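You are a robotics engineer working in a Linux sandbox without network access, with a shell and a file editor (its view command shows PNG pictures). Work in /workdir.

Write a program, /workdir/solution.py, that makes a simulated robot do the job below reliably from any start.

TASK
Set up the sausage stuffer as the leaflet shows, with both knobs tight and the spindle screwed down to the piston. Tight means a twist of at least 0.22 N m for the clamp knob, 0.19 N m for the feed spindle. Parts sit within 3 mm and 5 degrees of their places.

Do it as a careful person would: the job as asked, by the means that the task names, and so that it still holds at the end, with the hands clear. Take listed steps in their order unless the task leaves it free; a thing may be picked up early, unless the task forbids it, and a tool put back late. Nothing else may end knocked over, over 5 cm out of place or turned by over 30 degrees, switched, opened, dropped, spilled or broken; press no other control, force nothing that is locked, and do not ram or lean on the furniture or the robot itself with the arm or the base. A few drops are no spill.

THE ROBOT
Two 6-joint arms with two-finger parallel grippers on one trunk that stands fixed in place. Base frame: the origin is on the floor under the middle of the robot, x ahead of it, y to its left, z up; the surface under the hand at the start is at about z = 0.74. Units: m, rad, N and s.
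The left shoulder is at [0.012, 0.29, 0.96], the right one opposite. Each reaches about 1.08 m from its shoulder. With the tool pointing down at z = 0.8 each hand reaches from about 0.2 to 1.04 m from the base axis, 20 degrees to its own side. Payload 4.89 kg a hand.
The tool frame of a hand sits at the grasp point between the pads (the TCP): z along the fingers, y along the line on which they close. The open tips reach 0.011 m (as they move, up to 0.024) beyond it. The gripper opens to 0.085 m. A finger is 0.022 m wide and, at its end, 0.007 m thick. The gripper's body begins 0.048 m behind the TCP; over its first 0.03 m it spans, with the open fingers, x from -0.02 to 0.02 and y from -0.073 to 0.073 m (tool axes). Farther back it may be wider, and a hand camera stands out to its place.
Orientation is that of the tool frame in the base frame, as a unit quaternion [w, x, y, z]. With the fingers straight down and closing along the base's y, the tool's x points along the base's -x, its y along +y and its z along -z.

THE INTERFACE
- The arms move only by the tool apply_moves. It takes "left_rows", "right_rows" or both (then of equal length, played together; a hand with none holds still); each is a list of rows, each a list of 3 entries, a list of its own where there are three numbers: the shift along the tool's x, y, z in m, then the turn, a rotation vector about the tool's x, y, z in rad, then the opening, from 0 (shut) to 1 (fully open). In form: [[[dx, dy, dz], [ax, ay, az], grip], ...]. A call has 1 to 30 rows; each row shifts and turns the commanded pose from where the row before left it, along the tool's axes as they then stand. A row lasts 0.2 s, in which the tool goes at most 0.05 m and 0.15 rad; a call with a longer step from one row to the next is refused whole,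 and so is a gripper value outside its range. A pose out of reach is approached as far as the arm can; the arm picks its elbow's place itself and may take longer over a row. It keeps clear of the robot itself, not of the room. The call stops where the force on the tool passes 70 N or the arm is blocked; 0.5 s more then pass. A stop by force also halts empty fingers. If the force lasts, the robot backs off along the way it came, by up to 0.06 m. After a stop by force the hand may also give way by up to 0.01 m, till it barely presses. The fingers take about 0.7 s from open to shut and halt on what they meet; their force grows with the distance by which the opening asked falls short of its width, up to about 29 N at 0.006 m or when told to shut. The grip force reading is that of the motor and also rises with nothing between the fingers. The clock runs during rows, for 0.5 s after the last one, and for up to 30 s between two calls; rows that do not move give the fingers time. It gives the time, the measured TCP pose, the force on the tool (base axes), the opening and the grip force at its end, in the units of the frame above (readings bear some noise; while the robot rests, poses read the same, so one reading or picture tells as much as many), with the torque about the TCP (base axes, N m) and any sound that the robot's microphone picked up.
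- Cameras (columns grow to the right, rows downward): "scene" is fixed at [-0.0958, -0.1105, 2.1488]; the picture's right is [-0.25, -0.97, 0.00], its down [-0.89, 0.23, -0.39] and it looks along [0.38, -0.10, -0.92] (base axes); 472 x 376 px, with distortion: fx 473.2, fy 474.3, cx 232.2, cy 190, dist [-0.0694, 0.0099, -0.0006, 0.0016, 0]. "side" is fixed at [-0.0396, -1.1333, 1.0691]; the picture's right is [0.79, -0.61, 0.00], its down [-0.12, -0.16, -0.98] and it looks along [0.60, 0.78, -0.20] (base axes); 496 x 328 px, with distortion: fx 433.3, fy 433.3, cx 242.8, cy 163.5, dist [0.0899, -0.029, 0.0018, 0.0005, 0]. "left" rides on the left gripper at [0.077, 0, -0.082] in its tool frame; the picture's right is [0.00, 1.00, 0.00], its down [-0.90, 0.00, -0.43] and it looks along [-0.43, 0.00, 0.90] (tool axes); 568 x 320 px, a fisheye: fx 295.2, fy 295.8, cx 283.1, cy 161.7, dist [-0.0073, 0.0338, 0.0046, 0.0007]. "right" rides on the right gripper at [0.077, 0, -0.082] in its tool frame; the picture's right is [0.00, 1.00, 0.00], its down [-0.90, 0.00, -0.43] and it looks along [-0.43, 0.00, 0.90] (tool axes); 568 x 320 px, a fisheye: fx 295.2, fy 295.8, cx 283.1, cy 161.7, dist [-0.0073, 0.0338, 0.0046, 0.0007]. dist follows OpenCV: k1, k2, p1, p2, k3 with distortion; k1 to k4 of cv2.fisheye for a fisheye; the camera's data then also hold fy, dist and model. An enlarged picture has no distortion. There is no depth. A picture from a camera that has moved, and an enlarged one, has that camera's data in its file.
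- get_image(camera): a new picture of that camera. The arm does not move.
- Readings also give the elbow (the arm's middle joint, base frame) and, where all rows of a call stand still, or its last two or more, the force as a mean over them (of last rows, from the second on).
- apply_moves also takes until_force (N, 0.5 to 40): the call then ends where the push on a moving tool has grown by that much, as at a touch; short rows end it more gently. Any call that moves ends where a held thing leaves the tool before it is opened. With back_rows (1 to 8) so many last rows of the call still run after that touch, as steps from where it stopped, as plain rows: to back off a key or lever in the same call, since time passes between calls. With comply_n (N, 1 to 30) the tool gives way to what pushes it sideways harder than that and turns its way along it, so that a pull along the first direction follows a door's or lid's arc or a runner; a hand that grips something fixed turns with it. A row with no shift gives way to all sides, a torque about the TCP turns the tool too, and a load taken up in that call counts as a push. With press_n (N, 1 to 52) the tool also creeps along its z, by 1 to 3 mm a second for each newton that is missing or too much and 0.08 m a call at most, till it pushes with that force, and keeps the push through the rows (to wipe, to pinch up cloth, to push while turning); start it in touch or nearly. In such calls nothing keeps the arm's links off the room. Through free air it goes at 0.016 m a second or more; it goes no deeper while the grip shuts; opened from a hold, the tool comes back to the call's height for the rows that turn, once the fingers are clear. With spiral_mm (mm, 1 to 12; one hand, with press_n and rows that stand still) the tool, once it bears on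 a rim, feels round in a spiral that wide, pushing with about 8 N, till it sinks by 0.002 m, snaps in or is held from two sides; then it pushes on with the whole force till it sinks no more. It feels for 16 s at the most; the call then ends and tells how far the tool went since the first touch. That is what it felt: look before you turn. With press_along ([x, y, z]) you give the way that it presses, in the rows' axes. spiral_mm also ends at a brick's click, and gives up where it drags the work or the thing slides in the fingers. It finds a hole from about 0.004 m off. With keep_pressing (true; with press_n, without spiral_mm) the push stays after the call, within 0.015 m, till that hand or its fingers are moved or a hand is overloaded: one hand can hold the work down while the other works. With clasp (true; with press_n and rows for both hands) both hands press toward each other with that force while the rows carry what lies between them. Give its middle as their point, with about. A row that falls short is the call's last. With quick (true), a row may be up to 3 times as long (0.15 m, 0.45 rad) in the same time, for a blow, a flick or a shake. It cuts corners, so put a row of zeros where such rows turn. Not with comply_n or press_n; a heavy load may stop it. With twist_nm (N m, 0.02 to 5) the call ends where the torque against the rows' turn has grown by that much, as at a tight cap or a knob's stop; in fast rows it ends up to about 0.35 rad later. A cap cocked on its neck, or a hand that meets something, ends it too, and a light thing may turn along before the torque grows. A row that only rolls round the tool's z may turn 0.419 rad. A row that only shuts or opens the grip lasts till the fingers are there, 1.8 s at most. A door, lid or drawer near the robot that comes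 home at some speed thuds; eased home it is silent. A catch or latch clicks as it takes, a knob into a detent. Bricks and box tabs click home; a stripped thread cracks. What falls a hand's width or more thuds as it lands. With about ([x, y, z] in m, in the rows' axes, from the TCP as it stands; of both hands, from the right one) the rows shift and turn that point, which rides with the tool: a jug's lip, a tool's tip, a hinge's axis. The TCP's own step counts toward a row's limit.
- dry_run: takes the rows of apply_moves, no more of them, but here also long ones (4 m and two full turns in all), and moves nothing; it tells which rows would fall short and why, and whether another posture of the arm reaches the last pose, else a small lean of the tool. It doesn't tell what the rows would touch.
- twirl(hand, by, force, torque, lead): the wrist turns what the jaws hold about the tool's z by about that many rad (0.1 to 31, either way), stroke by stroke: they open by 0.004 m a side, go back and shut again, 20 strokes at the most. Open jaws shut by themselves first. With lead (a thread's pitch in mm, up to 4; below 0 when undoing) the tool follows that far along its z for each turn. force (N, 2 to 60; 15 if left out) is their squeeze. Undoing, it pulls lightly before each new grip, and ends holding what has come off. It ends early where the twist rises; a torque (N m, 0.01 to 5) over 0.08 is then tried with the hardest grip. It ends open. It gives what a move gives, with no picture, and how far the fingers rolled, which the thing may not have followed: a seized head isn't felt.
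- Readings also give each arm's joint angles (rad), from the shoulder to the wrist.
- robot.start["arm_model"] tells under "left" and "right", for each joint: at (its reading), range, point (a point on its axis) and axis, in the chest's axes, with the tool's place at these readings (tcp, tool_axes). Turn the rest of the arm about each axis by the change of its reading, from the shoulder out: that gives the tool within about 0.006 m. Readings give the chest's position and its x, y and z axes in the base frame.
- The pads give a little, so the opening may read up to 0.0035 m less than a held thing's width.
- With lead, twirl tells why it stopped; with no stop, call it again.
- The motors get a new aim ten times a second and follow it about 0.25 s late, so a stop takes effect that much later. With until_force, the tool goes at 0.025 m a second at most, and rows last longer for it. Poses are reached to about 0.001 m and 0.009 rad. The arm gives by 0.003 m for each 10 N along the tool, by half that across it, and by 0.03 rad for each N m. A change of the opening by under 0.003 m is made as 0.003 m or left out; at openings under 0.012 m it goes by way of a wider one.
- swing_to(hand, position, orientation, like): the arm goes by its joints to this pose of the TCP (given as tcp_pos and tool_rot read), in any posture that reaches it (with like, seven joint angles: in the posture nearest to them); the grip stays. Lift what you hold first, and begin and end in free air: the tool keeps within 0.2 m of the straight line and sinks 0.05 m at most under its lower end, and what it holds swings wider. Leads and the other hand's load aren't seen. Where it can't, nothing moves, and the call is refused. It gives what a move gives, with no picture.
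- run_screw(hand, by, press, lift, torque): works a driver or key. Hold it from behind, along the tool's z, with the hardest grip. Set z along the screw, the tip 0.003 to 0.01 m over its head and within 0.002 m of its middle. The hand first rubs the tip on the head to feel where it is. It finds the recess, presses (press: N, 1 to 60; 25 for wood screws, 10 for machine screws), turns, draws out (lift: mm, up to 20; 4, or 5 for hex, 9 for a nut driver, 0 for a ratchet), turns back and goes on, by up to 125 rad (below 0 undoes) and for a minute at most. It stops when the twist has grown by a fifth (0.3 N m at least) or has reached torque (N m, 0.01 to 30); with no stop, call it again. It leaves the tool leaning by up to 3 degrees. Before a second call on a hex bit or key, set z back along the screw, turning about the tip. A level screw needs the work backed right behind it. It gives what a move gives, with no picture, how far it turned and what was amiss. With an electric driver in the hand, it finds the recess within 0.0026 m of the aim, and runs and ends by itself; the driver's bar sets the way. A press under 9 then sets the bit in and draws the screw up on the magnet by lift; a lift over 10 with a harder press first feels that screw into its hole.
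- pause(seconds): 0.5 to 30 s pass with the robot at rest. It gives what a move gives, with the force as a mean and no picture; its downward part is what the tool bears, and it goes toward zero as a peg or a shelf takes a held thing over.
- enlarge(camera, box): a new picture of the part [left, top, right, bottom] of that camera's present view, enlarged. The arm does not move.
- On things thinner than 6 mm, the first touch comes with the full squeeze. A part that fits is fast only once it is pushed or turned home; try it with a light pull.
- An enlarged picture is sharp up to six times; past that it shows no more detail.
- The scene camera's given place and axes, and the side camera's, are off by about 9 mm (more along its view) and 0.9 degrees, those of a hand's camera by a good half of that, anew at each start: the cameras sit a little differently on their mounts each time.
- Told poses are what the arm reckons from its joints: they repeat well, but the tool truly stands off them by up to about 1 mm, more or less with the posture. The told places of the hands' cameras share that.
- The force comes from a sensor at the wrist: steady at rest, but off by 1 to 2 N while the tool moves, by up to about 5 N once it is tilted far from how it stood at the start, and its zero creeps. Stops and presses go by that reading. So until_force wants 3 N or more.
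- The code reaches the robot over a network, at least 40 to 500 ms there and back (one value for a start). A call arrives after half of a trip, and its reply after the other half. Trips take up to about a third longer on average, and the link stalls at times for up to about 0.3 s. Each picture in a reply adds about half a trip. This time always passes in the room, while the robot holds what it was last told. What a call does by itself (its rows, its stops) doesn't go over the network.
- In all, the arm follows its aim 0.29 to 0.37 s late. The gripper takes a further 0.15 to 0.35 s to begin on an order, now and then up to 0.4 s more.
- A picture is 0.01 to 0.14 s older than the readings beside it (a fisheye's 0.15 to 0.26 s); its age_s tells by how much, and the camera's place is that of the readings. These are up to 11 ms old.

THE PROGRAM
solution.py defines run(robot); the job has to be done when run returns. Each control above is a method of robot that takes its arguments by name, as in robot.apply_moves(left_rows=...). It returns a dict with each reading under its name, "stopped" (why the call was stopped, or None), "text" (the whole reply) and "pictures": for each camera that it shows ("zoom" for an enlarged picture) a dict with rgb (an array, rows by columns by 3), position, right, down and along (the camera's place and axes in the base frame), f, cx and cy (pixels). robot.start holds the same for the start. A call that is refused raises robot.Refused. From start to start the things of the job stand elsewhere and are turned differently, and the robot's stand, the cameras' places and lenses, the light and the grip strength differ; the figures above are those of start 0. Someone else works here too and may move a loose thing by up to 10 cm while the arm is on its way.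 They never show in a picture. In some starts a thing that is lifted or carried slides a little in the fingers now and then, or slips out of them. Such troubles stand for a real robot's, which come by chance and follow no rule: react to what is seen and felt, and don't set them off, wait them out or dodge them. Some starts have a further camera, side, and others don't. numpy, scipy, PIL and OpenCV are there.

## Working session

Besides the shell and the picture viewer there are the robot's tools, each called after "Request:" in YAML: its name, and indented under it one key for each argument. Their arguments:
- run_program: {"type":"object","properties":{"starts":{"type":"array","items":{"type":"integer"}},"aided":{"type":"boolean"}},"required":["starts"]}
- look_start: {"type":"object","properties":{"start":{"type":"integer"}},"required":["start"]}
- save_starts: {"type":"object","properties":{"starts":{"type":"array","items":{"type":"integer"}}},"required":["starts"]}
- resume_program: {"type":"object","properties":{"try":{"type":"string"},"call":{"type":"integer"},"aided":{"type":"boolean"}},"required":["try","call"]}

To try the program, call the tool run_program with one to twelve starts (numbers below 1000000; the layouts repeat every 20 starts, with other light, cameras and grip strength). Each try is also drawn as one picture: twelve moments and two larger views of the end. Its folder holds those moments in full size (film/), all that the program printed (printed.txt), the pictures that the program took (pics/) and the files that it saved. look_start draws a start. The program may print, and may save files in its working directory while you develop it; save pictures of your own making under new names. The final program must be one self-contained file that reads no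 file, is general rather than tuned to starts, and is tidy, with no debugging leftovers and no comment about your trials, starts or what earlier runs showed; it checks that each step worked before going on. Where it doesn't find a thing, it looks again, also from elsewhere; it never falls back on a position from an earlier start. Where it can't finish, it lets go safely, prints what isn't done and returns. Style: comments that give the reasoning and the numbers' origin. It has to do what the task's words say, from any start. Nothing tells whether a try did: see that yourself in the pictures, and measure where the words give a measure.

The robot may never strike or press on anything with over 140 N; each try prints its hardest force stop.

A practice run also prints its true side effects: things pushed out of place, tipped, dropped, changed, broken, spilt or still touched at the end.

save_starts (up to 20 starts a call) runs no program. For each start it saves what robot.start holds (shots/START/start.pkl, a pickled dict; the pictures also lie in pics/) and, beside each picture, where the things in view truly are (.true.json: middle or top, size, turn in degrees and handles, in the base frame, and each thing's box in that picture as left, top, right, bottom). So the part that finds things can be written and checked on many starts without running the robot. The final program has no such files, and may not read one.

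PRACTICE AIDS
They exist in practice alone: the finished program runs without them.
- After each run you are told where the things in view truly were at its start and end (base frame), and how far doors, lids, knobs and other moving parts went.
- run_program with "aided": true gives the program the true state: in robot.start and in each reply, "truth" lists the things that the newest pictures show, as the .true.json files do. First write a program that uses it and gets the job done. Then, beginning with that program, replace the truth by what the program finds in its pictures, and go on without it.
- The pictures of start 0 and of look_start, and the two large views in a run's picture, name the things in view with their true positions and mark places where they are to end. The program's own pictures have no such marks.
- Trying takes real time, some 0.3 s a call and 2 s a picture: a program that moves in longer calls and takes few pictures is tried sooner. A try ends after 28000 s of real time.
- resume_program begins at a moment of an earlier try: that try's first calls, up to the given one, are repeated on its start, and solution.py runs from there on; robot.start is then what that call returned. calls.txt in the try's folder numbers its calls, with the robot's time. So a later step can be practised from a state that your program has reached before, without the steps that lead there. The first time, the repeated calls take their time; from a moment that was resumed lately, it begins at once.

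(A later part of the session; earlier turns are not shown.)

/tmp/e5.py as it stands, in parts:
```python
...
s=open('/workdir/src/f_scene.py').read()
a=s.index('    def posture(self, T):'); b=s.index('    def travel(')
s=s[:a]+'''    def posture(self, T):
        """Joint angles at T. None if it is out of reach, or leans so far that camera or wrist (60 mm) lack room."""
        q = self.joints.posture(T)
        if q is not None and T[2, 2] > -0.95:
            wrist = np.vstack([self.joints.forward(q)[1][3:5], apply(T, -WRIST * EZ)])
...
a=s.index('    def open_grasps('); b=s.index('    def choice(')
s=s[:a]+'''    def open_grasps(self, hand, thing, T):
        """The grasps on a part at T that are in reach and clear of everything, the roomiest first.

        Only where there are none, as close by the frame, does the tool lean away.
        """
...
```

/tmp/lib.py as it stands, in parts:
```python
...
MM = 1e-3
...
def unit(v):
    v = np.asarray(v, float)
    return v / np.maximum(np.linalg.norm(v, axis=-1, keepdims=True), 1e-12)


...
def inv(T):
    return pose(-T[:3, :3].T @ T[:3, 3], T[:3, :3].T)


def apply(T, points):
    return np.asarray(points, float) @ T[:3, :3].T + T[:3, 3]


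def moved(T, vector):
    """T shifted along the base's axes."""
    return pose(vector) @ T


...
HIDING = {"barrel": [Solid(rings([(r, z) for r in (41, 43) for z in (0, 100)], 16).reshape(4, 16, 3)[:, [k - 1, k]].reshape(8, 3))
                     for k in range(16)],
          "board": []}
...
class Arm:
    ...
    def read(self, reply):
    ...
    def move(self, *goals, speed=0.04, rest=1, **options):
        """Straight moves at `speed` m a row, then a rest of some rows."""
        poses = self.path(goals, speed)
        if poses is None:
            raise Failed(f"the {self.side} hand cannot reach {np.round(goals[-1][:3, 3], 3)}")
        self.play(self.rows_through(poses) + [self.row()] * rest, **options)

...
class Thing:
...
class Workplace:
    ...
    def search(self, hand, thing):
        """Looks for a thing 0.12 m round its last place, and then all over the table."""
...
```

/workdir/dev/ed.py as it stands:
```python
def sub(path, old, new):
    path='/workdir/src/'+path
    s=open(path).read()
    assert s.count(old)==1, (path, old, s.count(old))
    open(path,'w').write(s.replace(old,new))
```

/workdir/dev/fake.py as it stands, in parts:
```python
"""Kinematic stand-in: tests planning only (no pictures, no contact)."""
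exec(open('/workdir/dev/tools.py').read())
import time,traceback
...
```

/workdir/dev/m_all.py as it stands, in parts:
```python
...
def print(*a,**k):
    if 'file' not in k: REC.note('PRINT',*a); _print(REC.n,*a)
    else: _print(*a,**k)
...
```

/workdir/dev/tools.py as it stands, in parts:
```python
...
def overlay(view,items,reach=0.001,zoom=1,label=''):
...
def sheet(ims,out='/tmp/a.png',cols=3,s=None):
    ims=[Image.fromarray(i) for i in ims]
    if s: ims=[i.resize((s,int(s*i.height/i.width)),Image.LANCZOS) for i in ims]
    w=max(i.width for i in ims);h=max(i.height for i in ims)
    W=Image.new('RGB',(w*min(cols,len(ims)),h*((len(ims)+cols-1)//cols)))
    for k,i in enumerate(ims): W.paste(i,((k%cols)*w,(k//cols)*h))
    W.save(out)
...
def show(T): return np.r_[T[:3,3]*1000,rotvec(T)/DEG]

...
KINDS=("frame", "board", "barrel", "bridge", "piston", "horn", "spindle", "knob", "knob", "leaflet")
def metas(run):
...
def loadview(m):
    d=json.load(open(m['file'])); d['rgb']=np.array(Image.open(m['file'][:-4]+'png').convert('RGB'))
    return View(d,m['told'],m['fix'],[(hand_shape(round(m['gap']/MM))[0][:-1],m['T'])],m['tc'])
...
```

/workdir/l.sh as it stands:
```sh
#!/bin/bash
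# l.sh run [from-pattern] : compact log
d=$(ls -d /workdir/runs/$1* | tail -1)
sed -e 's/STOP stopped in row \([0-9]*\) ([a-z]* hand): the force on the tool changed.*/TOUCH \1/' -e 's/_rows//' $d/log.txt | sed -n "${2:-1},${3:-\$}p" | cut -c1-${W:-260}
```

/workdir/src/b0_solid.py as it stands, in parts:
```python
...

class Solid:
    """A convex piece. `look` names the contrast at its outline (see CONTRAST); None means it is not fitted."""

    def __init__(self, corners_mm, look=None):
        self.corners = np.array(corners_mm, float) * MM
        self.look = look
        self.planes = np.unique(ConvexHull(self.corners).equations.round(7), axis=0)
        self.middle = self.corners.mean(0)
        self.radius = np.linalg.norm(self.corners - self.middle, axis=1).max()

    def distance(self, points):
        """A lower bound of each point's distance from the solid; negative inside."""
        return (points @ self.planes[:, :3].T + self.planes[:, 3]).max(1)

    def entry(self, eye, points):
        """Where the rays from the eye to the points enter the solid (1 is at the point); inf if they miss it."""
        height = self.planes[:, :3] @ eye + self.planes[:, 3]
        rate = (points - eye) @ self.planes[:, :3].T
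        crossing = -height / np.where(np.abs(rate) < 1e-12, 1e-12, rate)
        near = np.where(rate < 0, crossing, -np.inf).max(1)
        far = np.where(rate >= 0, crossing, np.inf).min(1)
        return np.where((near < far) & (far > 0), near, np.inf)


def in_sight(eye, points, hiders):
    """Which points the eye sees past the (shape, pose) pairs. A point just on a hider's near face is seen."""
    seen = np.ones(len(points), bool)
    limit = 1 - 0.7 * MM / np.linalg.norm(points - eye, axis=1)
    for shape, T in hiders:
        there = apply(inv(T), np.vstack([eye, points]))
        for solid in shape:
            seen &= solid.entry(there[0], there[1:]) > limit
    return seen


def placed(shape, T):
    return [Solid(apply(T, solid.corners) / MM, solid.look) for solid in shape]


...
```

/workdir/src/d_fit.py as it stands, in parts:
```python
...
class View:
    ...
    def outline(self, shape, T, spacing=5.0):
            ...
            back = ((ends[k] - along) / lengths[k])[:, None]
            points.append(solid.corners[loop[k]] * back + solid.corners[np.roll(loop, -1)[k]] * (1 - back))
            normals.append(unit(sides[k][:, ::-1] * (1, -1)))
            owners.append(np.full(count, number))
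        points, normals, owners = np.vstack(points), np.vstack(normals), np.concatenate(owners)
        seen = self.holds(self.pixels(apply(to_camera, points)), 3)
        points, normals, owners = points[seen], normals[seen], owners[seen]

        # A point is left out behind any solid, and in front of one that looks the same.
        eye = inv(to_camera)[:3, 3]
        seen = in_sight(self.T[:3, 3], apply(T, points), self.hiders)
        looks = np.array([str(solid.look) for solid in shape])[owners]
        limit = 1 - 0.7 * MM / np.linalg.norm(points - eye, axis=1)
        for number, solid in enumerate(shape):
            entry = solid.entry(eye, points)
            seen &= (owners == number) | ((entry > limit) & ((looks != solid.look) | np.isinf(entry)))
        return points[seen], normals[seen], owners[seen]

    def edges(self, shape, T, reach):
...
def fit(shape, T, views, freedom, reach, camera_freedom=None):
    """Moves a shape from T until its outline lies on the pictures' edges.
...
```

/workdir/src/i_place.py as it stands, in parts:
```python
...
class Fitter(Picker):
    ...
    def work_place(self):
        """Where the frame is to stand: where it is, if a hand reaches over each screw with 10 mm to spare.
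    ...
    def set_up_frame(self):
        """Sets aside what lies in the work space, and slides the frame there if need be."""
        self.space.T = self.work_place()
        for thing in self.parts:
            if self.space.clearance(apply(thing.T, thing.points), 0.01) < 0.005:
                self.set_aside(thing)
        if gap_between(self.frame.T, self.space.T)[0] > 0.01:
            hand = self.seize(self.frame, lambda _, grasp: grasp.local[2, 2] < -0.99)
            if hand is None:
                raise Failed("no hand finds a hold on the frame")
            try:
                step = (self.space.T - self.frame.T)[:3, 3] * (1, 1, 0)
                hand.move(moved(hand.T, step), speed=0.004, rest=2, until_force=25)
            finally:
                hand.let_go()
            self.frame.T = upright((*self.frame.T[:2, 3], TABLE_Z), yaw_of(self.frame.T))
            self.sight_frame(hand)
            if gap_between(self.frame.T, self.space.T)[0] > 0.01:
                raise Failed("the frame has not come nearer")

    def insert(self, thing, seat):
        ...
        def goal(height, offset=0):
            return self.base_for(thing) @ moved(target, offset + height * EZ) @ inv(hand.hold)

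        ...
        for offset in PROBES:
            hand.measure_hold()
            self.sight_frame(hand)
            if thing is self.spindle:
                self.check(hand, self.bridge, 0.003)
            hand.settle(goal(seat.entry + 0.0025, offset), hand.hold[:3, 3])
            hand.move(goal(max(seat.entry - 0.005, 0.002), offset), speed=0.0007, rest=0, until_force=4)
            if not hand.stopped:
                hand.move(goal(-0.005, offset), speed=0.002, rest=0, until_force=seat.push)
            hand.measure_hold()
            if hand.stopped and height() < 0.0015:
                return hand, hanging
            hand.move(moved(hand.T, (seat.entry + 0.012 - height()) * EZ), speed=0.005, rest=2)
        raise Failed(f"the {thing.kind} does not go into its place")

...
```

```bash
cd /workdir && cat > dev/tw.py <<'EOF'
"""final twists and fit shares of runs"""
import sys,glob,re
for d in sorted(sum((glob.glob(f'/workdir/runs/{p}*') for p in sys.argv[1:]),[])):
    L=open(d+'/log.txt').read().split('\n'); out=[]; seg=None; low=[]
    for l in L:
        if 'STEP' in l: seg=[] if 'screw' in l else None
        elif seg is not None:
            m=re.search(r'M=\[[^,]*,[^,]*,([^\]]*)\] gap=(\S+) g=(\S+)',l)
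            if m: seg.append(tuple(map(float,m.groups())))
            if 'CHECKPOINT' in l:
                held=[i for i,s in enumerate(seg) if s[2]>15]; k=held[-1]
                j=k
                while seg[j][2]>15: j-=1
                out.append(f'{seg[k][0]-seg[j][0]:.2f}({k-j})')
        m=re.search(r'fit (\d+) (\S+) (\S+)',l)
        if m and float(m[3])<0.6 and m[2] not in('refine_survey',): low.append(f'{m[1]}{m[2][:5]}:{m[3]}')
    print(d.split('/')[-1],' '.join(out),'| low',' '.join(low)[:260])
EOF
python3 dev/tw.py 027
```

```text
027_start0 0.42(10) 0.36(12) 0.26(8) | low 56fit:0.03 214measu:0.57
027_start10 0.40(10) 0.47(13) 0.24(8) | low 118measu:0.54 250fit:0.5 337fit:0.58 344fit:0.18 363measu:0.42 436sight:0.57 449fit:0.57
027_start13 0.42(11) 0.35(10) 0.27(7) | low 231measu:0.57 353fit:0.57 446measu:0.56
027_start17 0.51(12) 0.36(11) 0.29(8) | low 80fit:0.0 281fit:0.38 379measu:0.57 477fit:0.56
027_start18 0.40(11) 0.49(9) 0.27(6) | low 139measu:0.52 255fit:0.39
027_start19 0.40(10) 0.38(13) 0.28(8) | low 121measu:0.38 235fit:0.31 235fit:0.25 235fit:0.23 239fit:0.59 239fit:0.59 239fit:0.59 339measu:0.28 351measu:0.56 359measu:0.57
027_start4 0.42(12) 0.37(10) 0.28(7) | low 136measu:0.47 218measu:0.5 377measu:0.25
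027_start7 0.39(9) 0.35(12) 0.25(7) | low 132measu:0.51 292measu:0.54 350fit:0.41 367measu:0.42
```

```bash
cd /workdir && W=200 ./l.sh 027_start13 52 64; for s in 4 7; do grep -n -B2 -A5 "until_force=25" runs/027_start$s/log.txt | cut -c1-220; done
```

```text
63 mv left=16 t=135.9 p=[0.4209,0.3722,1.2005] F=[0.38,0.28,-0.25] M=[-0.01,0.08,-0.02] gap=0.016 g=0.1 q6=-0.243  
65 mv right=24 t=141.6 p=[0.7839,-0.002,0.9959] F=[0.22,-0.48,-0.19] M=[0.06,0.01,0.01] gap=0.0852 g=0.0 q6=-0.161  
   # fit 66 fit 0.91 d [-0.05, -0.24, -0.22, 0.01, -0.03, -0.03]
68 mv right=18 t=146.3 p=[0.7848,0.054,0.838] F=[0.4,-0.49,0.24] M=[0.08,0.0,0.02] gap=0.0852 g=0.1 q6=-1.107  
   # fit 69 fit 0.97 d [0.36, -0.38, -0.12, 0.07, -0.03, 0.0]
   # fit 69 fit 0.93 d [-0.17, 0.14, -0.07, -0.09, -0.05, 0.01]
70 mv right=5 t=148.5 p=[0.7849,0.0539,0.829] F=[0.36,-0.25,0.0] M=[0.05,0.05,0.0] gap=0.0684 g=0.0 q6=-1.119  
71 mv right=13 until_force=6 t=151.8 p=[0.785,0.0539,0.789] F=[0.2,-0.1,0.2] M=[0.01,0.01,0.01] gap=0.068 g=0.0 q6=-1.119  
72 mv right=3 t=153.6 p=[0.7846,0.0539,0.789] F=[0.01,-0.31,0.5] M=[-0.1,0.66,-0.01] gap=0.048 g=32.8 q6=-1.115  
73 mv right=13 until_force=25 t=156.9 p=[0.7641,0.065,0.787] F=[16.69,-5.64,-0.52] M=[-0.09,-0.21,0.73] gap=0.0488 g=32.7 q6=-1.115  
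74 mv right=3 t=159.5 p=[0.7641,0.0648,0.7871] F=[0.76,-0.44,-0.44] M=[0.1,0.11,0.0] gap=0.0601 g=0.1 q6=-1.126  
75 mv right=6 t=161.4 p=[0.7595,0.0683,0.8342] F=[0.2,-0.2,-0.7] M=[0.01,0.02,-0.02] gap=0.0601 g=0.1 q6=-1.093  
   # fit 76 sight_frame 0.97 d [-1.64, 2.01, 0.11, 0.11, -0.04, 1.91]
44-53 mv left_rows=13 until_force=6 t=136.1 p=[0.7521,0.0318,0.7885] F=[0.1,0.1,0.8] M=[0.0,0.01,0.0] gap=0.0683 g=0.1 q6=0.049  
45-54 mv left_rows=3 t=138.8 p=[0.7521,0.0319,0.7885] F=[0.19,0.22,0.92] M=[0.54,-0.09,0.05] gap=0.0479 g=31.0 q6=0.051  
46:55 mv left_rows=13 until_force=25 t=142.5 p=[0.7299,0.0448,0.7886] F=[15.22,-9.35,0.2] M=[-0.34,-0.24,-0.47] gap=0.0479 g=30.7 q6=0.035  
47-56 mv left_rows=3 t=145.4 p=[0.7298,0.0449,0.7886] F=[0.25,-0.62,0.29] M=[0.1,0.03,0.01] gap=0.0601 g=0.1 q6=0.035  
48-57 mv left_rows=6 t=147.7 p=[0.7255,0.0476,0.8338] F=[0.3,-0.2,-0.3] M=[0.03,0.04,-0.01] gap=0.0601 g=0.1 q6=0.042  
49-   # fit 58 sight_frame 0.96 d [-0.36, 1.46, -0.17, 0.01, 0.0, 0.18]
50-59 pause seconds=0.5 t=149.8 p=[0.4197,-0.6003,1.1992] F=[0.04,0.45,0.04] M=[-0.07,0.04,0.0] gap=0.0851 g=0.3 q6=-0.808  
51-   # CHECKPOINT 1 59
44-53 mv left_rows=12 until_force=6 t=134.8 p=[0.7849,-0.027,0.7889] F=[-0.1,0.0,0.6] M=[0.0,-0.02,0.01] gap=0.0683 g=0.1 q6=-1.131  
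45-54 mv left_rows=3 t=137.0 p=[0.7854,-0.027,0.7891] F=[0.35,-0.04,0.76] M=[-0.1,-0.63,0.18] gap=0.0479 g=25.2 q6=-1.127  
46:55 mv left_rows=13 until_force=25 t=140.6 p=[0.7634,-0.014,0.7885] F=[15.24,-10.55,0.36] M=[-0.26,-0.1,-0.72] gap=0.0479 g=26.0 q6=-1.164  
47-56 mv left_rows=3 t=143.1 p=[0.7633,-0.0139,0.7886] F=[0.4,0.05,0.23] M=[0.02,-0.01,0.0] gap=0.0601 g=0.0 q6=-1.166  
48-57 mv left_rows=6 t=145.3 p=[0.7591,-0.0108,0.834] F=[0.0,0.3,0.4] M=[-0.04,-0.01,0.0] gap=0.0601 g=0.1 q6=-1.134  
49-   # fit 58 sight_frame 0.98 d [0.64, -1.52, -0.53, -0.01, 0.03, -0.96]
50-59 pause seconds=0.5 t=147.2 p=[0.4214,-0.6009,1.1983] F=[-0.06,0.18,0.63] M=[0.04,-0.06,0.0] gap=0.0851 g=0.1 q6=-0.813  
51-   # CHECKPOINT 1 59
```

```bash
cd /workdir && for s in 0 10 13 17 18 19 4 7; do echo "== $s"; grep -B1 -E "STEP|TOUCH|stopped in row" runs/027_start$s/log.txt | grep -E "STEP|until_force=4 .*stopped" | awk '/STEP/{printf "\n%s %s %s %s:",$3,$4,$5,$6} /until_force/{printf " %s",$1}' | tr '\n' ';'; echo; done
```

```text
== 0
;finding the parts :;setting up the frame: 76;fitting the horn :;fitting the barrel :;fitting the piston :;fitting the bridge :;screwing the first knob: 213;screwing the second knob: 290 298;screwing the spindle tight: 394
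== 10
;finding the parts :;setting up the frame:;fitting the horn :;fitting the barrel :;fitting the piston :;fitting the bridge :;screwing the first knob: 193;screwing the second knob: 269;screwing the spindle tight: 385
== 13
;finding the parts :;setting up the frame: 59;fitting the horn :;fitting the barrel :;fitting the piston :;fitting the bridge :;screwing the first knob: 290;screwing the second knob: 371;screwing the spindle tight: 465
== 17
;finding the parts :;setting up the frame:;fitting the horn :;fitting the barrel :;fitting the piston :;fitting the bridge :;screwing the first knob: 222;screwing the second knob: 304;screwing the spindle tight: 401 409
== 18
;finding the parts :;setting up the frame: 59;fitting the horn :;fitting the barrel :;fitting the piston :;fitting the bridge :;screwing the first knob: 197;screwing the second knob: 274;screwing the spindle tight: 371
== 19
;finding the parts :;setting up the frame:;fitting the horn :;fitting the barrel :;fitting the piston :;fitting the bridge :;screwing the first knob: 178;screwing the second knob: 262;screwing the spindle tight: 358
== 4
;finding the parts :;setting up the frame:;fitting the horn :;fitting the barrel :;fitting the piston :;fitting the bridge : 169 182;screwing the first knob: 217;screwing the second knob: 301;screwing the spindle tight: 395
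== 7
;finding the parts :;setting up the frame:;fitting the horn :;fitting the barrel :;fitting the piston :;fitting the bridge :;screwing the first knob: 188 214;screwing the second knob: 291;screwing the spindle tight: 389
```

```bash
cd /workdir && W=200 ./l.sh 027_start13 122 150; for s in 0 10 17 18 19 4 7; do echo "== $s"; sed -n '/STEP fitting the horn/,/CHECKPOINT/p' runs/027_start$s/log.txt | grep -A1 -E "rows=(1[0-9]|2[0-9]) until_force=[46]" | grep -v "^--" | tail -n +3 | sed -e 's/STOP stopped in row \([0-9]*\).*/TOUCH \1/' -e 's/M=.*q6=[^ ]*//' | cut -c1-140; done
```

```text
147 mv right=21 until_force=6 t=317.6 p=[0.7393,0.1251,0.8204] F=[0.1,1.8,-0.8] M=[0.02,0.12,-0.01] gap=0.0192 g=32.3 q6=-1.119 TOUCH 6
   # fit 148 measure_hold 0.88 d [-0.45, -0.05, 0.23, -0.08, 1.05, 0.12]
149 mv right=9 t=320.6 p=[0.7399,0.1235,0.8393] F=[-0.07,0.17,-0.79] M=[-0.01,-0.05,-0.02] gap=0.0192 g=32.6 q6=-1.121  
   # fit 150 measure_hold 0.91 d [0.67, 0.02, -0.41, 0.07, -1.9, 0.01]
   # fit 151 sight_frame 0.97 d [-0.02, 0.02, 0.25, 0.03, -0.01, -0.01]
152 mv right=3 t=322.4 p=[0.7388,0.1256,0.8312] F=[0.22,0.06,-0.28] M=[-0.03,0.0,0.03] gap=0.0192 g=33.0 q6=-1.114  
153 mv right=8 t=324.8 p=[0.7397,0.1258,0.8302] F=[0.22,0.11,-0.4] M=[-0.01,0.04,0.01] gap=0.0192 g=33.4 q6=-1.114  
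154 mv right=8 t=327.1 p=[0.7398,0.1258,0.8305] F=[0.19,0.34,-0.32] M=[-0.08,0.08,0.01] gap=0.0192 g=33.7 q6=-1.115  
155 mv right=8 t=329.5 p=[0.739,0.1258,0.8312] F=[0.38,0.25,-0.28] M=[-0.07,0.05,0.01] gap=0.0192 g=32.9 q6=-1.115  
156 mv right=8 t=331.8 p=[0.739,0.1256,0.8304] F=[0.04,0.09,-0.27] M=[0.03,-0.04,0.02] gap=0.0192 g=33.2 q6=-1.115  
157 mv right=14 until_force=4 t=335.3 p=[0.7391,0.1256,0.8231] F=[0.3,0.0,-0.2] M=[-0.01,0.05,0.0] gap=0.0192 g=33.1 q6=-1.115  
158 mv right=21 until_force=6 t=340.3 p=[0.7395,0.126,0.7911] F=[-0.8,-0.5,4.8] M=[-0.19,-0.05,-0.03] gap=0.0192 g=32.4 q6=-1.112  
   # fit 159 measure_hold 0.85 d [-0.21, 0.04, 0.07, 0.16, 0.94, 0.01]
160 mv right=15 t=344.3 p=[0.7396,0.1256,0.8358] F=[0.09,0.06,-1.04] M=[-0.04,0.01,-0.02] gap=0.0192 g=33.5 q6=-1.114  
   # fit 161 measure_hold 0.91 d [-0.08, -0.03, 0.08, -0.14, 0.11, 0.01]
   # fit 162 sight_frame 0.97 d [0.18, 0.03, -0.14, -0.01, -0.01, 0.0]
163 mv right=3 t=346.2 p=[0.7377,0.125,0.8302] F=[0.16,0.22,-0.54] M=[0.02,0.04,0.0] gap=0.0192 g=33.0 q6=-1.127  
164 mv right=14 until_force=4 t=349.7 p=[0.7375,0.1251,0.823] F=[0.0,0.1,-0.2] M=[0.0,-0.02,0.02] gap=0.0192 g=32.5 q6=-1.119  
165 mv right=21 until_force=6 t=352.9 p=[0.7381,0.1255,0.8072] F=[0.6,0.8,-0.3] M=[0.0,-0.03,-0.01] gap=0.0192 g=32.9 q6=-1.121 TOUCH 13
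   # fit 166 measure_hold 0.88 d [-1.11, -0.04, 0.67, -0.2, 3.58, -0.11]
167 mv right=12 t=356.3 p=[0.7381,0.1244,0.8377] F=[0.04,0.09,-1.05] M=[-0.06,0.02,-0.04] gap=0.0192 g=32.1 q6=-1.121  
   # fit 168 measure_hold 0.91 d [1.2, 0.08, -0.65, 0.1, -3.89, -0.07]
   # fit 169 sight_frame 0.97 d [0.03, 0.08, 0.02, -0.0, 0.0, -0.02]
170 mv right=3 t=358.2 p=[0.7405,0.1243,0.8304] F=[-0.22,-0.02,-0.35] M=[0.0,-0.05,0.0] gap=0.0192 g=32.8 q6=-1.122  
171 mv right=8 t=360.5 p=[0.7403,0.1244,0.8305] F=[0.14,-0.08,-0.68] M=[0.02,0.01,0.01] gap=0.0192 g=33.4 q6=-1.112  
172 mv right=8 t=362.9 p=[0.7403,0.1244,0.8306] F=[0.02,0.2,-0.45] M=[-0.01,0.02,-0.01] gap=0.0192 g=32.5 q6=-1.112  
173 mv right=8 t=365.2 p=[0.7402,0.1243,0.8307] F=[0.08,0.05,-0.31] M=[0.01,0.06,-0.01] gap=0.0192 g=33.4 q6=-1.121  
174 mv right=8 t=367.6 p=[0.7401,0.1252,0.8304] F=[-0.08,-0.02,-0.43] M=[-0.01,0.0,-0.01] gap=0.0192 g=33.6 q6=-1.114  
175 mv right=14 until_force=4 t=371.1 p=[0.7404,0.1251,0.8231] F=[-0.1,-0.4,0.1] M=[0.04,-0.01,0.0] gap=0.0192 g=33.1 q6=-1.114  
== 0
99 mv right_rows=14 until_force=4 t=207.5 p=[0.4931,-0.1319,0.8208] F=[1.1,0.1,0.4]   
100 mv right_rows=21 until_force=6 t=212.5 p=[0.4926,-0.1316,0.7895] F=[0.1,1.3,0.4]  TOUCH 21
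   # fit 101 measure_hold 0.87 d [-0.44, 0.16, 0.29, 0.7, 1.36, 0.23]
== 10
67 mv left_rows=14 until_force=4 t=160.2 p=[0.3228,0.0738,0.8218] F=[-0.1,-0.2,-0.6]   
68 mv left_rows=21 until_force=6 t=165.2 p=[0.3229,0.0727,0.7902] F=[0.1,0.3,0.3]  TOUCH 21
   # fit 69 measure_hold 0.61 d [-0.57, -0.02, 0.41, 0.04, 1.92, 0.18]
== 17
64 mv right_rows=14 until_force=4 t=140.3 p=[0.6541,0.1176,0.8229] F=[-0.2,-0.9,0.7]   
65 mv right_rows=21 until_force=6 t=145.7 p=[0.6536,0.1176,0.7915] F=[-0.2,-1.1,1.6]  TOUCH 21
   # fit 66 measure_hold 0.97 d [-0.1, 0.13, -0.16, 0.43, -0.01, 0.05]
== 18
86 mv left_rows=14 until_force=4 t=177.2 p=[0.5804,0.1319,0.8231] F=[1.5,0.7,-0.8]   
87 mv left_rows=21 until_force=6 t=181.8 p=[0.5803,0.1316,0.7921] F=[0.4,0.0,0.7]  TOUCH 20
   # fit 88 measure_hold 0.87 d [-0.15, -0.01, 0.11, 0.03, 0.16, -0.02]
== 19
63 mv right_rows=14 until_force=4 t=160.1 p=[0.4351,0.1171,0.8233] F=[-0.2,0.5,0.1]   
64 mv right_rows=21 until_force=6 t=165.2 p=[0.4352,0.1173,0.7915] F=[0.1,-0.3,0.5]  TOUCH 21
   # fit 65 measure_hold 0.85 d [-0.39, -0.03, 0.12, 0.04, 1.5, 0.02]
== 4
85 mv right_rows=14 until_force=4 t=218.1 p=[0.6804,0.0605,0.823] F=[0.3,0.7,-0.1]   
86 mv right_rows=21 until_force=6 t=223.3 p=[0.6808,0.0597,0.7911] F=[0.3,0.2,1.5]  TOUCH 21
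   # fit 87 measure_hold 0.86 d [-0.36, 0.14, 0.32, 0.18, 0.96, -0.33]
== 7
82 mv right_rows=14 until_force=4 t=203.5 p=[0.7633,-0.0692,0.8237] F=[-0.4,-0.3,0.5]   
83 mv right_rows=21 until_force=6 t=208.8 p=[0.7639,-0.0692,0.7915] F=[-0.7,-0.1,1.6]  TOUCH 21
   # fit 84 measure_hold 0.86 d [-0.52, 0.14, 0.26, 0.34, 1.81, -0.03]
```

```bash
cd /workdir && cat > dev/lc.sh <<'EOF'
#!/bin/bash
# lc.sh run from_call to_call : compact log by call number
d=$(ls -d /workdir/runs/$1* | tail -1)
awk -v a=$2 -v b=$3 '{n=($1=="#")?last:$1; last=n} n>=a&&n<=b' $d/log.txt | sed -e 's/STOP stopped in row \([0-9]*\) ([a-z]* hand): the force on the tool changed.*/TOUCH \1/' -e 's/_rows//' -e 's/ t=[0-9.]*//' -e 's/ g=[0-9.]*//' | cut -c1-${W:-150}
EOF
chmod +x dev/lc.sh; dev/lc.sh 027_start7 183 216; echo; dev/lc.sh 027_start4 164 186; echo; dev/lc.sh 027_start0 286 299; echo;  dev/lc.sh 027_start17 396 410
```

```text
183 mv right=3 p=[0.8786,-0.2064,0.7696] F=[-0.24,0.04,1.42] M=[-0.04,-0.07,0.01] gap=0.0314 q6=0.169  
184 mv right=9 p=[0.8784,-0.2063,0.8196] F=[-0.47,0.2,0.48] M=[0.0,-0.1,0.01] gap=0.0314 q6=0.169  
   # fit 185 measure_hold 0.89 d [0.5, 0.58, 0.6, 0.06, -0.15, 0.08]
187 mv right=27 p=[0.5406,0.0096,0.7948] F=[-0.39,-0.11,1.25] M=[0.12,-0.07,0.02] gap=0.0314 q6=0.593  
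188 mv right=21 until_force=4 p=[0.5407,0.0097,0.7693] F=[-0.3,0.2,3.0] M=[0.03,-0.06,0.0] gap=0.0314 q6=0.593 TOUCH 19
189 mv right=3 p=[0.5407,0.0097,0.7693] F=[-0.24,0.02,1.97] M=[0.02,-0.05,0.01] gap=0.0436 q6=0.593  
190 mv right=6 p=[0.5406,0.0099,0.8141] F=[-0.3,-0.1,0.5] M=[0.03,-0.05,-0.01] gap=0.0436 q6=0.593  
192 mv right=28 p=[0.4239,-0.6018,1.1981] F=[-0.56,0.07,1.31] M=[-0.07,-0.03,0.0] gap=0.0436 q6=-0.808  
194 mv left=19 p=[0.5405,0.01,0.9084] F=[0.77,-0.32,0.33] M=[-0.04,0.07,0.02] gap=0.0851 q6=-0.215  
   # fit 195 fit 0.81 d [0.68, -0.68, -0.22, 0.0, -0.0, -0.53]
   # fit 195 fit 0.81 d [0.48, -0.83, -0.23, 0.0, -0.0, -15.31]
   # fit 195 fit 0.82 d [0.24, -0.93, -0.22, -0.0, 0.0, 14.25]
197 mv left=8 p=[0.5406,0.0097,0.8195] F=[0.73,-0.12,0.43] M=[0.02,0.11,0.03] gap=0.0851 q6=-0.37  
   # fit 198 fit 0.92 d [-0.07, -0.08, -1.18, 0.0, 0.0, 0.23]
   # fit 198 fit 0.92 d [-0.09, -0.06, -1.18, 0.0, -0.0, -14.54]
   # fit 198 fit 0.92 d [-0.1, -0.03, -1.18, 0.0, 0.0, 14.99]
   # fit 198 fit 0.87 d [0.02, 0.06, -1.12, -0.0, 0.0, 0.01]
   # fit 198 fit 0.87 d [0.04, 0.05, -1.12, -0.0, 0.0, -14.88]
   # fit 198 fit 0.87 d [0.05, 0.04, -1.12, 0.0, 0.0, 14.9]
199 mv left=5 p=[0.5408,0.0088,0.8096] F=[0.58,-0.24,0.27] M=[0.0,0.08,0.03] gap=0.0512 q6=-0.379  
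200 mv left=13 until_force=6 p=[0.5408,0.0086,0.7697] F=[0.4,0.0,0.5] M=[-0.01,0.03,0.02] gap=0.0512 q6=-0.37  
201 mv left=3 p=[0.5408,0.0086,0.7697] F=[0.52,-0.01,0.61] M=[-0.03,0.04,0.03] gap=0.0314 q6=-0.37  
202 mv left=9 p=[0.5407,0.009,0.8197] F=[0.45,0.04,-0.23] M=[0.02,0.06,0.01] gap=0.0314 q6=-0.37  
204 mv left=30 p=[0.7854,0.0402,0.9803] F=[0.5,0.0,-0.4] M=[-0.02,0.05,0.01] gap=0.0314 q6=2.155  
205 mv left=8 p=[0.8324,0.0462,0.9701] F=[0.84,-0.01,0.09] M=[-0.01,0.07,0.03] gap=0.0314 q6=2.651  
   # fit 206 measure_hold 1.0 d [-0.33, -0.01, 1.16, 0.0, 0.14, 0.04]
   # fit 207 sight_frame 0.96 d [0.21, 0.16, -0.2, -0.02, -0.01, 0.03]
208 mv left=3 p=[0.8333,0.0463,0.961] F=[0.57,-0.01,-0.05] M=[-0.01,0.03,0.02] gap=0.0314 q6=2.651  
209 mv left=12 p=[0.8334,0.0462,0.9613] F=[0.57,0.19,0.17] M=[-0.02,0.05,0.02] gap=0.0314 q6=2.651  
210 mv left=8 p=[0.8334,0.0461,0.9611] F=[0.51,0.07,0.25] M=[0.02,0.04,0.02] gap=0.0314 q6=2.651  
211 mv left=12 p=[0.8333,0.047,0.9613] F=[0.73,0.03,0.08] M=[0.01,0.07,0.03] gap=0.0314 q6=2.658  
212 mv left=8 p=[0.8335,0.0458,0.9612] F=[0.74,-0.15,-0.19] M=[0.04,0.08,0.02] gap=0.0314 q6=2.66  
213 mv left=12 until_force=4 p=[0.8333,0.0463,0.9554] F=[0.5,-0.2,0.4] M=[0.01,0.07,0.02] gap=0.0314 q6=2.651  
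214 mv left=7 until_force=4 p=[0.8324,0.0463,0.9533] F=[0.8,0.0,0.7] M=[-0.01,0.15,0.02] gap=0.0314 q6=2.651 TOUCH 4
   # fit 215 measure_hold 0.6 d [-0.0, -0.01, 0.08, -0.01, -0.19, -0.0]
216 mv left=1 p=[0.8323,0.0463,0.9533] F=[3.1,-0.7,3.2] M=[-0.03,0.36,0.04] gap=0.0314 q6=2.651  

165 mv left=13 p=[0.7905,0.0265,0.964] F=[0.24,-0.43,-2.22] M=[0.06,0.02,-0.02] gap=0.034 q6=-1.531  
   # fit 166 measure_hold 0.75 d [-0.58, -0.09, 0.52, 0.07, -0.17, -0.05]
   # fit 167 sight_frame 0.97 d [0.02, 0.19, 0.13, -0.01, -0.0, -0.01]
168 mv left=3 p=[0.791,0.0246,0.9554] F=[0.23,-0.37,-1.82] M=[0.07,0.04,0.0] gap=0.034 q6=-1.534  
169 mv left=14 until_force=4 p=[0.7912,0.0251,0.9527] F=[0.2,0.7,-1.8] M=[0.0,0.0,0.01] gap=0.034 q6=-1.534 TOUCH 9
   # fit 170 measure_hold 0.81 d [-1.48, -0.12, 1.89, 0.01, -0.7, -0.18]
171 mv left=8 p=[0.7907,0.0244,0.9673] F=[0.08,-0.21,-2.48] M=[0.02,-0.01,-0.01] gap=0.034 q6=-1.534  
   # fit 172 measure_hold 0.81 d [-0.01, -0.02, 0.05, -0.0, 0.0, -0.0]
   # fit 173 sight_frame 0.97 d [0.03, -0.07, 0.01, -0.0, -0.0, 0.04]
174 mv left=3 p=[0.7896,0.0263,0.9579] F=[0.4,-0.14,-2.0] M=[0.02,0.03,0.0] gap=0.034 q6=-1.531  
175 mv left=14 until_force=4 p=[0.79,0.0264,0.9506] F=[0.2,-0.2,-1.5] M=[0.04,0.01,0.0] gap=0.034 q6=-1.532  
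176 mv left=17 until_force=6 p=[0.7895,0.0265,0.9283] F=[0.5,-0.1,-1.2] M=[0.05,0.09,0.02] gap=0.034 q6=-1.534 TOUCH 17
   # fit 177 measure_hold 0.71 d [2.13, -0.3, -2.8, 0.1, 1.1, -0.31]
178 mv left=13 p=[0.7898,0.0266,0.9635] F=[0.27,-0.2,-2.64] M=[0.02,0.03,-0.01] gap=0.034 q6=-1.534  
   # fit 179 measure_hold 0.74 d [-0.59, 0.4, 0.79, -0.09, -0.34, 0.4]
   # fit 180 sight_frame 0.99 d [-0.06, -0.09, -0.07, -0.0, -0.0, -0.02]
181 mv left=3 p=[0.7896,0.0236,0.9558] F=[0.53,-0.13,-1.74] M=[0.04,0.09,0.0] gap=0.034 q6=-1.532  
182 mv left=14 until_force=4 p=[0.7899,0.0236,0.9542] F=[0.2,0.2,-0.8] M=[-0.05,0.07,-0.01] gap=0.034 q6=-1.527 TOUCH 9
   # fit 183 measure_hold 0.83 d [-1.81, -0.07, 1.96, 0.08, -0.21, -0.11]
184 mv left=8 p=[0.7898,0.0236,0.9671] F=[0.3,-0.04,-2.53] M=[0.0,0.05,-0.01] gap=0.034 q6=-1.529  
   # fit 185 measure_hold 0.8 d [0.06, 0.0, 0.01, 0.04, 0.01, 0.02]
   # fit 186 sight_frame 0.97 d [-0.03, 0.27, -0.04, -0.0, -0.0, -0.02]

286 mv right=6 p=[0.5552,-0.2519,0.9689] F=[-0.65,0.15,0.15] M=[-0.03,-0.11,0.0] gap=0.0313 q6=-2.623  
   # fit 287 measure_hold 0.98 d [0.13, -0.08, 0.73, 0.06, 0.01, -0.06]
   # fit 288 sight_frame 0.99 d [-0.24, 0.1, 0.14, 0.0, 0.01, 0.01]
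289 mv right=3 p=[0.5538,-0.2512,0.9612] F=[-0.4,0.59,0.04] M=[-0.1,-0.05,0.01] gap=0.0313 q6=-2.62  
290 mv right=12 until_force=4 p=[0.5537,-0.2512,0.9566] F=[-0.9,0.9,-0.5] M=[-0.08,-0.02,-0.02] gap=0.0313 q6=-2.62 TOUCH 12
   # fit 291 measure_hold 0.79 d [-0.0, 0.04, -0.06, 0.02, 0.05, -0.03]
292 mv right=8 p=[0.5538,-0.2513,0.9707] F=[-0.28,0.01,-0.48] M=[0.01,-0.02,-0.04] gap=0.0313 q6=-2.611  
   # fit 293 measure_hold 0.99 d [0.04, 0.0, -0.01, 0.02, -0.07, -0.01]
   # fit 294 sight_frame 0.98 d [0.01, -0.14, 0.05, -0.0, 0.01, -0.0]
295 mv right=3 p=[0.5539,-0.2513,0.9617] F=[-0.01,0.33,0.24] M=[-0.03,0.01,0.0] gap=0.0313 q6=-2.616  
296 mv right=8 p=[0.5537,-0.2521,0.9614] F=[-0.48,0.14,0.23] M=[-0.05,-0.08,0.0] gap=0.0313 q6=-2.618  
297 mv right=12 until_force=4 p=[0.5538,-0.2516,0.9568] F=[-0.5,1.8,2.9] M=[-0.07,-0.03,0.0] gap=0.0313 q6=-2.627  
298 mv right=7 until_force=4 p=[0.5533,-0.251,0.9529] F=[-0.4,0.3,1.4] M=[0.15,-0.05,0.0] gap=0.0313 q6=-2.621 TOUCH 5
   # fit 299 measure_hold 0.62 d [-0.09, 0.0, 0.1, 0.02, -0.17, -0.05]

396 mv left=8 p=[0.642,-0.0146,1.0308] F=[0.29,0.77,-1.6] M=[-0.05,0.04,0.05] gap=0.0297 q6=2.606  
397 mv left=8 p=[0.6421,-0.0137,1.0306] F=[0.75,0.64,-1.48] M=[-0.03,0.1,0.04] gap=0.0297 q6=2.606  
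398 mv left=8 p=[0.6422,-0.0137,1.0308] F=[-0.19,1.11,-1.62] M=[-0.1,-0.04,0.03] gap=0.0297 q6=2.606  
399 mv left=8 p=[0.6415,-0.0138,1.0306] F=[0.8,1.08,-0.88] M=[-0.09,0.1,0.04] gap=0.0297 q6=2.606  
400 mv left=10 until_force=4 p=[0.6415,-0.0136,1.0258] F=[0.3,0.6,-0.8] M=[-0.03,0.03,0.04] gap=0.0297 q6=2.606  
401 mv left=7 until_force=4 p=[0.6415,-0.0136,1.0257] F=[0.7,0.4,0.4] M=[-0.02,0.05,0.04] gap=0.0297 q6=2.606 TOUCH 4
   # fit 402 measure_hold 0.76 d [-0.56, -0.01, 0.18, -0.16, 2.06, -0.17]
403 mv left=8 p=[0.6414,-0.0138,1.04] F=[0.05,0.8,-1.78] M=[-0.05,-0.02,0.02] gap=0.0297 q6=2.606  
   # fit 404 measure_hold 0.73 d [-0.03, -0.01, 0.0, -0.01, 0.09, 0.05]
   # fit 405 sight_frame 0.99 d [-0.13, 0.27, 0.16, 0.01, 0.0, -0.0]
   # fit 406 fit 0.92 d [-0.04, 0.01, -0.16, -0.01, -0.02, -0.01]
407 mv left=3 p=[0.6424,-0.0159,1.0307] F=[-0.1,0.9,-0.99] M=[-0.12,-0.03,0.05] gap=0.0297 q6=2.616  
408 mv left=10 until_force=4 p=[0.6422,-0.0158,1.0262] F=[-0.2,1.2,-0.6] M=[-0.13,-0.05,0.05] gap=0.0297 q6=2.615  
409 mv left=7 until_force=4 p=[0.6432,-0.0159,1.0245] F=[3.5,1.0,-2.1] M=[-0.14,0.08,0.05] gap=0.0297 q6=2.615 TOUCH 4
   # fit 410 measure_hold 0.73 d [0.22, -0.04, 0.07, -0.01, -0.76, 0.26]
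```

```bash
cd /workdir && dev/lc.sh 027_start4 154 164; dev/lc.sh 027_start4 187 200; cat mont.py | head -20; python3 - <<'EOF'
from PIL import Image
import glob
fs=[glob.glob(f'/workdir/runs/027_start4/ov/{n}_measure*')[0] for n in (166,170,177)]
ims=[Image.open(f) for f in fs]
W=Image.new('RGB',(sum(i.width for i in ims),max(i.height for i in ims)));x=0
for i in ims: W.paste(i,(x,0)); x+=i.width
W.save('/tmp/a.png')
EOF
```

```text
154 mv left=3 p=[0.6422,0.2907,0.7663] F=[0.38,-0.47,0.99] M=[0.05,0.03,0.03] gap=0.034 q6=1.433  
155 mv left=9 p=[0.642,0.2907,0.8164] F=[0.1,-0.23,-2.63] M=[0.05,0.0,-0.01] gap=0.034 q6=1.435  
157 mv left=30 p=[0.7668,0.0673,0.9798] F=[0.4,-0.2,-2.1] M=[0.04,0.03,0.0] gap=0.034 q6=-1.042  
158 mv left=8 p=[0.7905,0.0244,0.9668] F=[0.32,-0.2,-1.87] M=[0.01,0.02,0.01] gap=0.034 q6=-1.529  
   # fit 159 measure_hold 0.8 d [-0.3, 0.19, 0.44, -0.04, -0.12, 0.04]
   # fit 160 sight_frame 0.97 d [-0.26, -0.29, -0.03, -0.0, -0.0, -0.01]
161 mv left=3 p=[0.7905,0.0263,0.9576] F=[0.45,-0.3,-1.59] M=[0.04,0.02,0.01] gap=0.034 q6=-1.531  
162 mv left=14 until_force=4 p=[0.7908,0.0265,0.9506] F=[0.0,-0.1,-1.7] M=[0.02,-0.01,0.0] gap=0.034 q6=-1.531  
163 mv left=17 until_force=6 p=[0.7907,0.0264,0.9283] F=[0.4,0.2,-1.9] M=[-0.04,0.04,0.01] gap=0.034 q6=-1.531 TOUCH 17
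   # fit 164 measure_hold 0.72 d [2.05, 0.24, -2.49, -0.01, 0.97, 0.22]
187 mv left=7 p=[0.7905,0.0277,0.9572] F=[0.28,-0.17,-1.67] M=[0.03,0.02,-0.01] gap=0.034 q6=-1.534  
188 mv left=12 p=[0.7908,0.0276,0.9575] F=[0.33,-0.05,-1.52] M=[0.02,0.07,0.0] gap=0.034 q6=-1.543  
189 mv left=8 p=[0.7908,0.0273,0.9578] F=[0.6,0.14,-2.3] M=[0.0,0.07,-0.01] gap=0.034 q6=-1.539  
190 mv left=14 until_force=4 p=[0.791,0.0267,0.9504] F=[0.4,-0.4,-1.9] M=[0.04,0.06,0.0] gap=0.034 q6=-1.532  
191 mv left=17 until_force=6 p=[0.7914,0.0266,0.9283] F=[0.0,-0.4,-1.5] M=[0.06,0.08,-0.03] gap=0.034 q6=-1.532 TOUCH 17
   # fit 192 measure_hold 0.75 d [0.02, -0.04, -0.06, -0.15, -0.01, -0.01]
193 mv left=3 p=[0.7915,0.0265,0.9285] F=[0.55,-0.53,0.01] M=[0.09,0.07,0.01] gap=0.0455 q6=-1.534  
194 mv left=6 p=[0.7912,0.0276,0.9734] F=[0.0,-0.4,-0.1] M=[0.07,-0.02,-0.01] gap=0.0455 q6=-1.534  
   # fit 195 sight_frame 0.86 d [-0.06, -0.08, 0.26, -0.02, 0.0, 0.02]
   # fit 196 fit 0.94 d [-0.02, 0.19, 0.14, -0.0, -0.03, -0.05]
197 pause seconds=0.5 p=[0.4234,-0.6027,1.198] F=[0.34,0.78,-0.63] M=[-0.11,0.1,-0.02] gap=0.0304 q6=-0.806  
   # CHECKPOINT 5 197
   # STEP screwing the first knob tight
199 mv left=20 p=[0.4205,0.4066,1.1991] F=[0.12,-0.47,-0.03] M=[0.08,0.06,0.0] gap=0.0455 q6=-0.351  
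import sys
from PIL import Image
def mont(files,out,cols=3,scale=1.0):
    ims=[Image.open(f).convert('RGB') for f in files]
    if scale!=1: ims=[i.resize((int(i.width*scale),int(i.height*scale)),Image.LANCZOS) for i in ims]
    w=max(i.width for i in ims);h=max(i.height for i in ims)
    rows=(len(ims)+cols-1)//cols
    W=Image.new('RGB',(w*cols,h*rows))
    for k,i in enumerate(ims): W.paste(i,((k%cols)*w,(k//cols)*h))
    W.save(out)
if __name__=='__main__':
    mont(sys.argv[4:],sys.argv[1],int(sys.argv[2]),float(sys.argv[3]))
```

View /tmp/a.png

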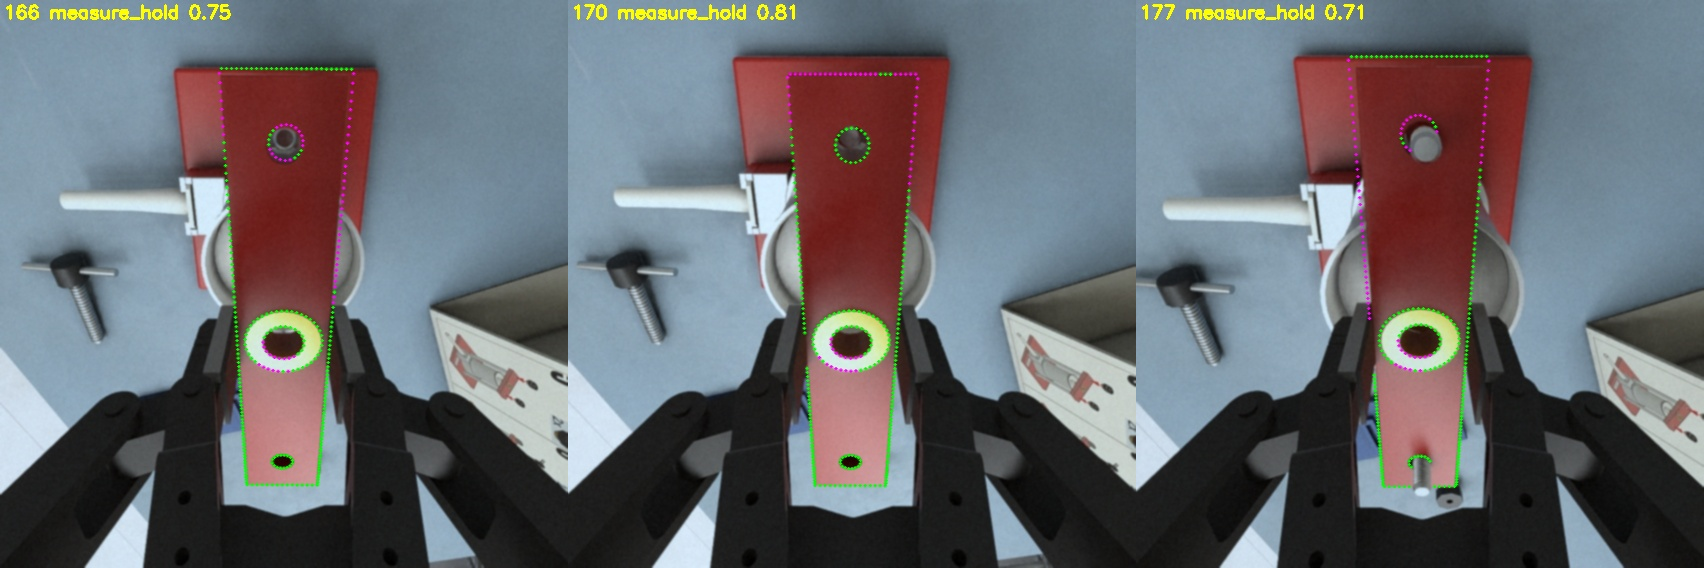

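```bash
cd /workdir && cat > /tmp/e.py <<'EOF'
exec(open('/workdir/dev/ed.py').read())
sub('b0_solid.py','''def in_sight(eye, points, hiders):
    """Which points the eye sees past the (shape, pose) pairs. A point just on a hider's near face is seen."""
    seen = np.ones(len(points), bool)
    limit = 1 - 0.7 * MM / np.linalg.norm(points - eye, axis=1)
    for shape, T in hiders:
        there = apply(inv(T), np.vstack([eye, points]))
        for solid in shape:
            seen &= solid.entry(there[0], there[1:]) > limit
    return seen
''','''def entries(eye, points, scene):
    """How far behind each point (m) its ray enters each solid of the (shape, pose) pairs: a row for each solid."""
    rows = [np.full(len(points), np.inf)]
    for shape, T in scene[::-1]:
        there = apply(inv(T), np.vstack([eye, points]))
        rows = [solid.entry(there[0], there[1:]) for solid in shape] + rows
    return (np.array(rows) - 1) * np.linalg.norm(points - eye, axis=1)


def in_sight(eye, points, hiders):
    return entries(eye, points, hiders).min(0) > -SKIN
''')
sub('b0_solid.py','''class Solid:
''','''SKIN = 0.7 * MM         # a point that lies no deeper in a solid than this still counts as seen


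class Solid:
''')
sub('d_fit.py','''        # A point is left out behind any solid, and in front of one that looks the same.
        eye = inv(to_camera)[:3, 3]
        seen = in_sight(self.T[:3, 3], apply(T, points), self.hiders)
        looks = np.array([str(solid.look) for solid in shape])[owners]
        limit = 1 - 0.7 * MM / np.linalg.norm(points - eye, axis=1)
        for number, solid in enumerate(shape):
            entry = solid.entry(eye, points)
            seen &= (owners == number) | ((entry > limit) & ((looks != solid.look) | np.isinf(entry)))
        return points[seen], normals[seen], owners[seen]
''','''        # A point is left out behind any other solid, and before one that looks the same (red bridge, red plate).
        scene = [(shape, T), *self.hiders]
        looks = np.array([str(solid.look) for solids, _ in scene for solid in solids])
        behind = entries(self.T[:3, 3], apply(T, points), scene)[:-1]
        behind[owners, np.arange(len(owners))] = np.inf
        first = behind.min(0)
        seen = np.isinf(first) | ((first > -SKIN) & (looks[behind.argmin(0)] != looks[owners]))
        return points[seen], normals[seen], owners[seen]
''')
EOF
python3 /tmp/e.py
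python3 - <<'EOF'
s=open('/workdir/src/b0_solid.py').read()
old=s[s.index('def entries'):s.index('def placed')]
new='''def entries(eye, points, scene):
    """How far behind each point (m) its ray enters the solids of the (shape, pose) pairs: a row for each solid."""
    rows = []
    for shape, T in scene:
        there = apply(inv(T), np.vstack([eye, points]))
        rows += [solid.entry(there[0], there[1:]) for solid in shape]
    return (np.reshape(rows, (len(rows), len(points))) - 1) * np.linalg.norm(points - eye, axis=1)


def in_sight(eye, points, hiders):
    return (entries(eye, points, hiders) > -SKIN).all(0)


'''
open('/workdir/src/b0_solid.py','w').write(s.replace(old,new))
exec(open('/workdir/dev/ed.py').read())
sub('d_fit.py','scene)[:-1]','scene)')
sub('i_place.py','''        self.space.T = self.work_place()
''','''        if self.space.T is None:
            self.space.T = self.work_place()
''')
sub('i_place.py','''                step = (self.space.T - self.frame.T)[:3, 3] * (1, 1, 0)
                hand.move(moved(hand.T, step), speed=0.004, rest=2, until_force=25)''','''                # It takes about 18 N to slide, under which arm and pads give by 6 mm.
                step = (self.space.T - self.frame.T)[:3, 3] * (1, 1, 0)
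                hand.move(moved(hand.T, step + 0.006 * unit(step)), speed=0.004, rest=2, until_force=30)''')
sub('i_place.py','''                hand.move(goal(-0.005, offset), speed=0.002, rest=0, until_force=seat.push)''','''                # The aim lies well below the seat, since arm and pads give by up to 5 mm under the push.
                hand.move(goal(-0.009, offset), speed=0.002, rest=0, until_force=seat.push)''')
EOF
cat > /tmp/t.py <<'EOF'
exec(open('/workdir/dev/tools.py').read())
def replay(run,ns):
    m=metas(run); out=[]
    for n in ns:
        mm=m[n]; v=loadview(mm); things=[Thing(k,T) for k,T in zip(KINDS,mm['things'])]
        b=things[3]
        v.hiders+=[(HIDING.get(t.kind,t.shape),t.T) for t in things if t is not b and np.linalg.norm(t.middle-mm['T'][:3,3])<t.radius+0.15]
        if n==ns[0]: hold=mm['hold']
        T,share=fit(placed(b.shape,hold),mm['T'],[v],np.r_[0.004, 0.002, 0.004, 0.02, 0.1, 0.02],0.004)
        hold=inv(mm['T'])@T@hold; print(n,round(share,2),show(hold)[:3],np.round(hold[:3,2],3))
        out.append(overlay(v,[(b.shape,mm['T']@hold)],label=n))
    return out
sheet(replay('027_start4',[159,164,166,170,177,192]),s=420)
EOF
OMP_NUM_THREADS=1 python3 /tmp/t.py
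```

```text
159 0.94 [-0.116 -0.091 26.783] [ 0.005 -0.001 -1.   ]
164 0.91 [-0.104 -0.076 26.749] [ 0.004 -0.002 -1.   ]
166 0.94 [-0.163 -0.118 26.835] [ 0.004 -0.001 -1.   ]
170 0.93 [-0.158 -0.094 26.831] [ 0.004  0.    -1.   ]
177 0.92 [-0.205 -0.086 26.843] [ 0.003 -0.001 -1.   ]
192 0.88 [-0.039 -0.063 26.745] [-0.006 -0.002 -1.   ]
```

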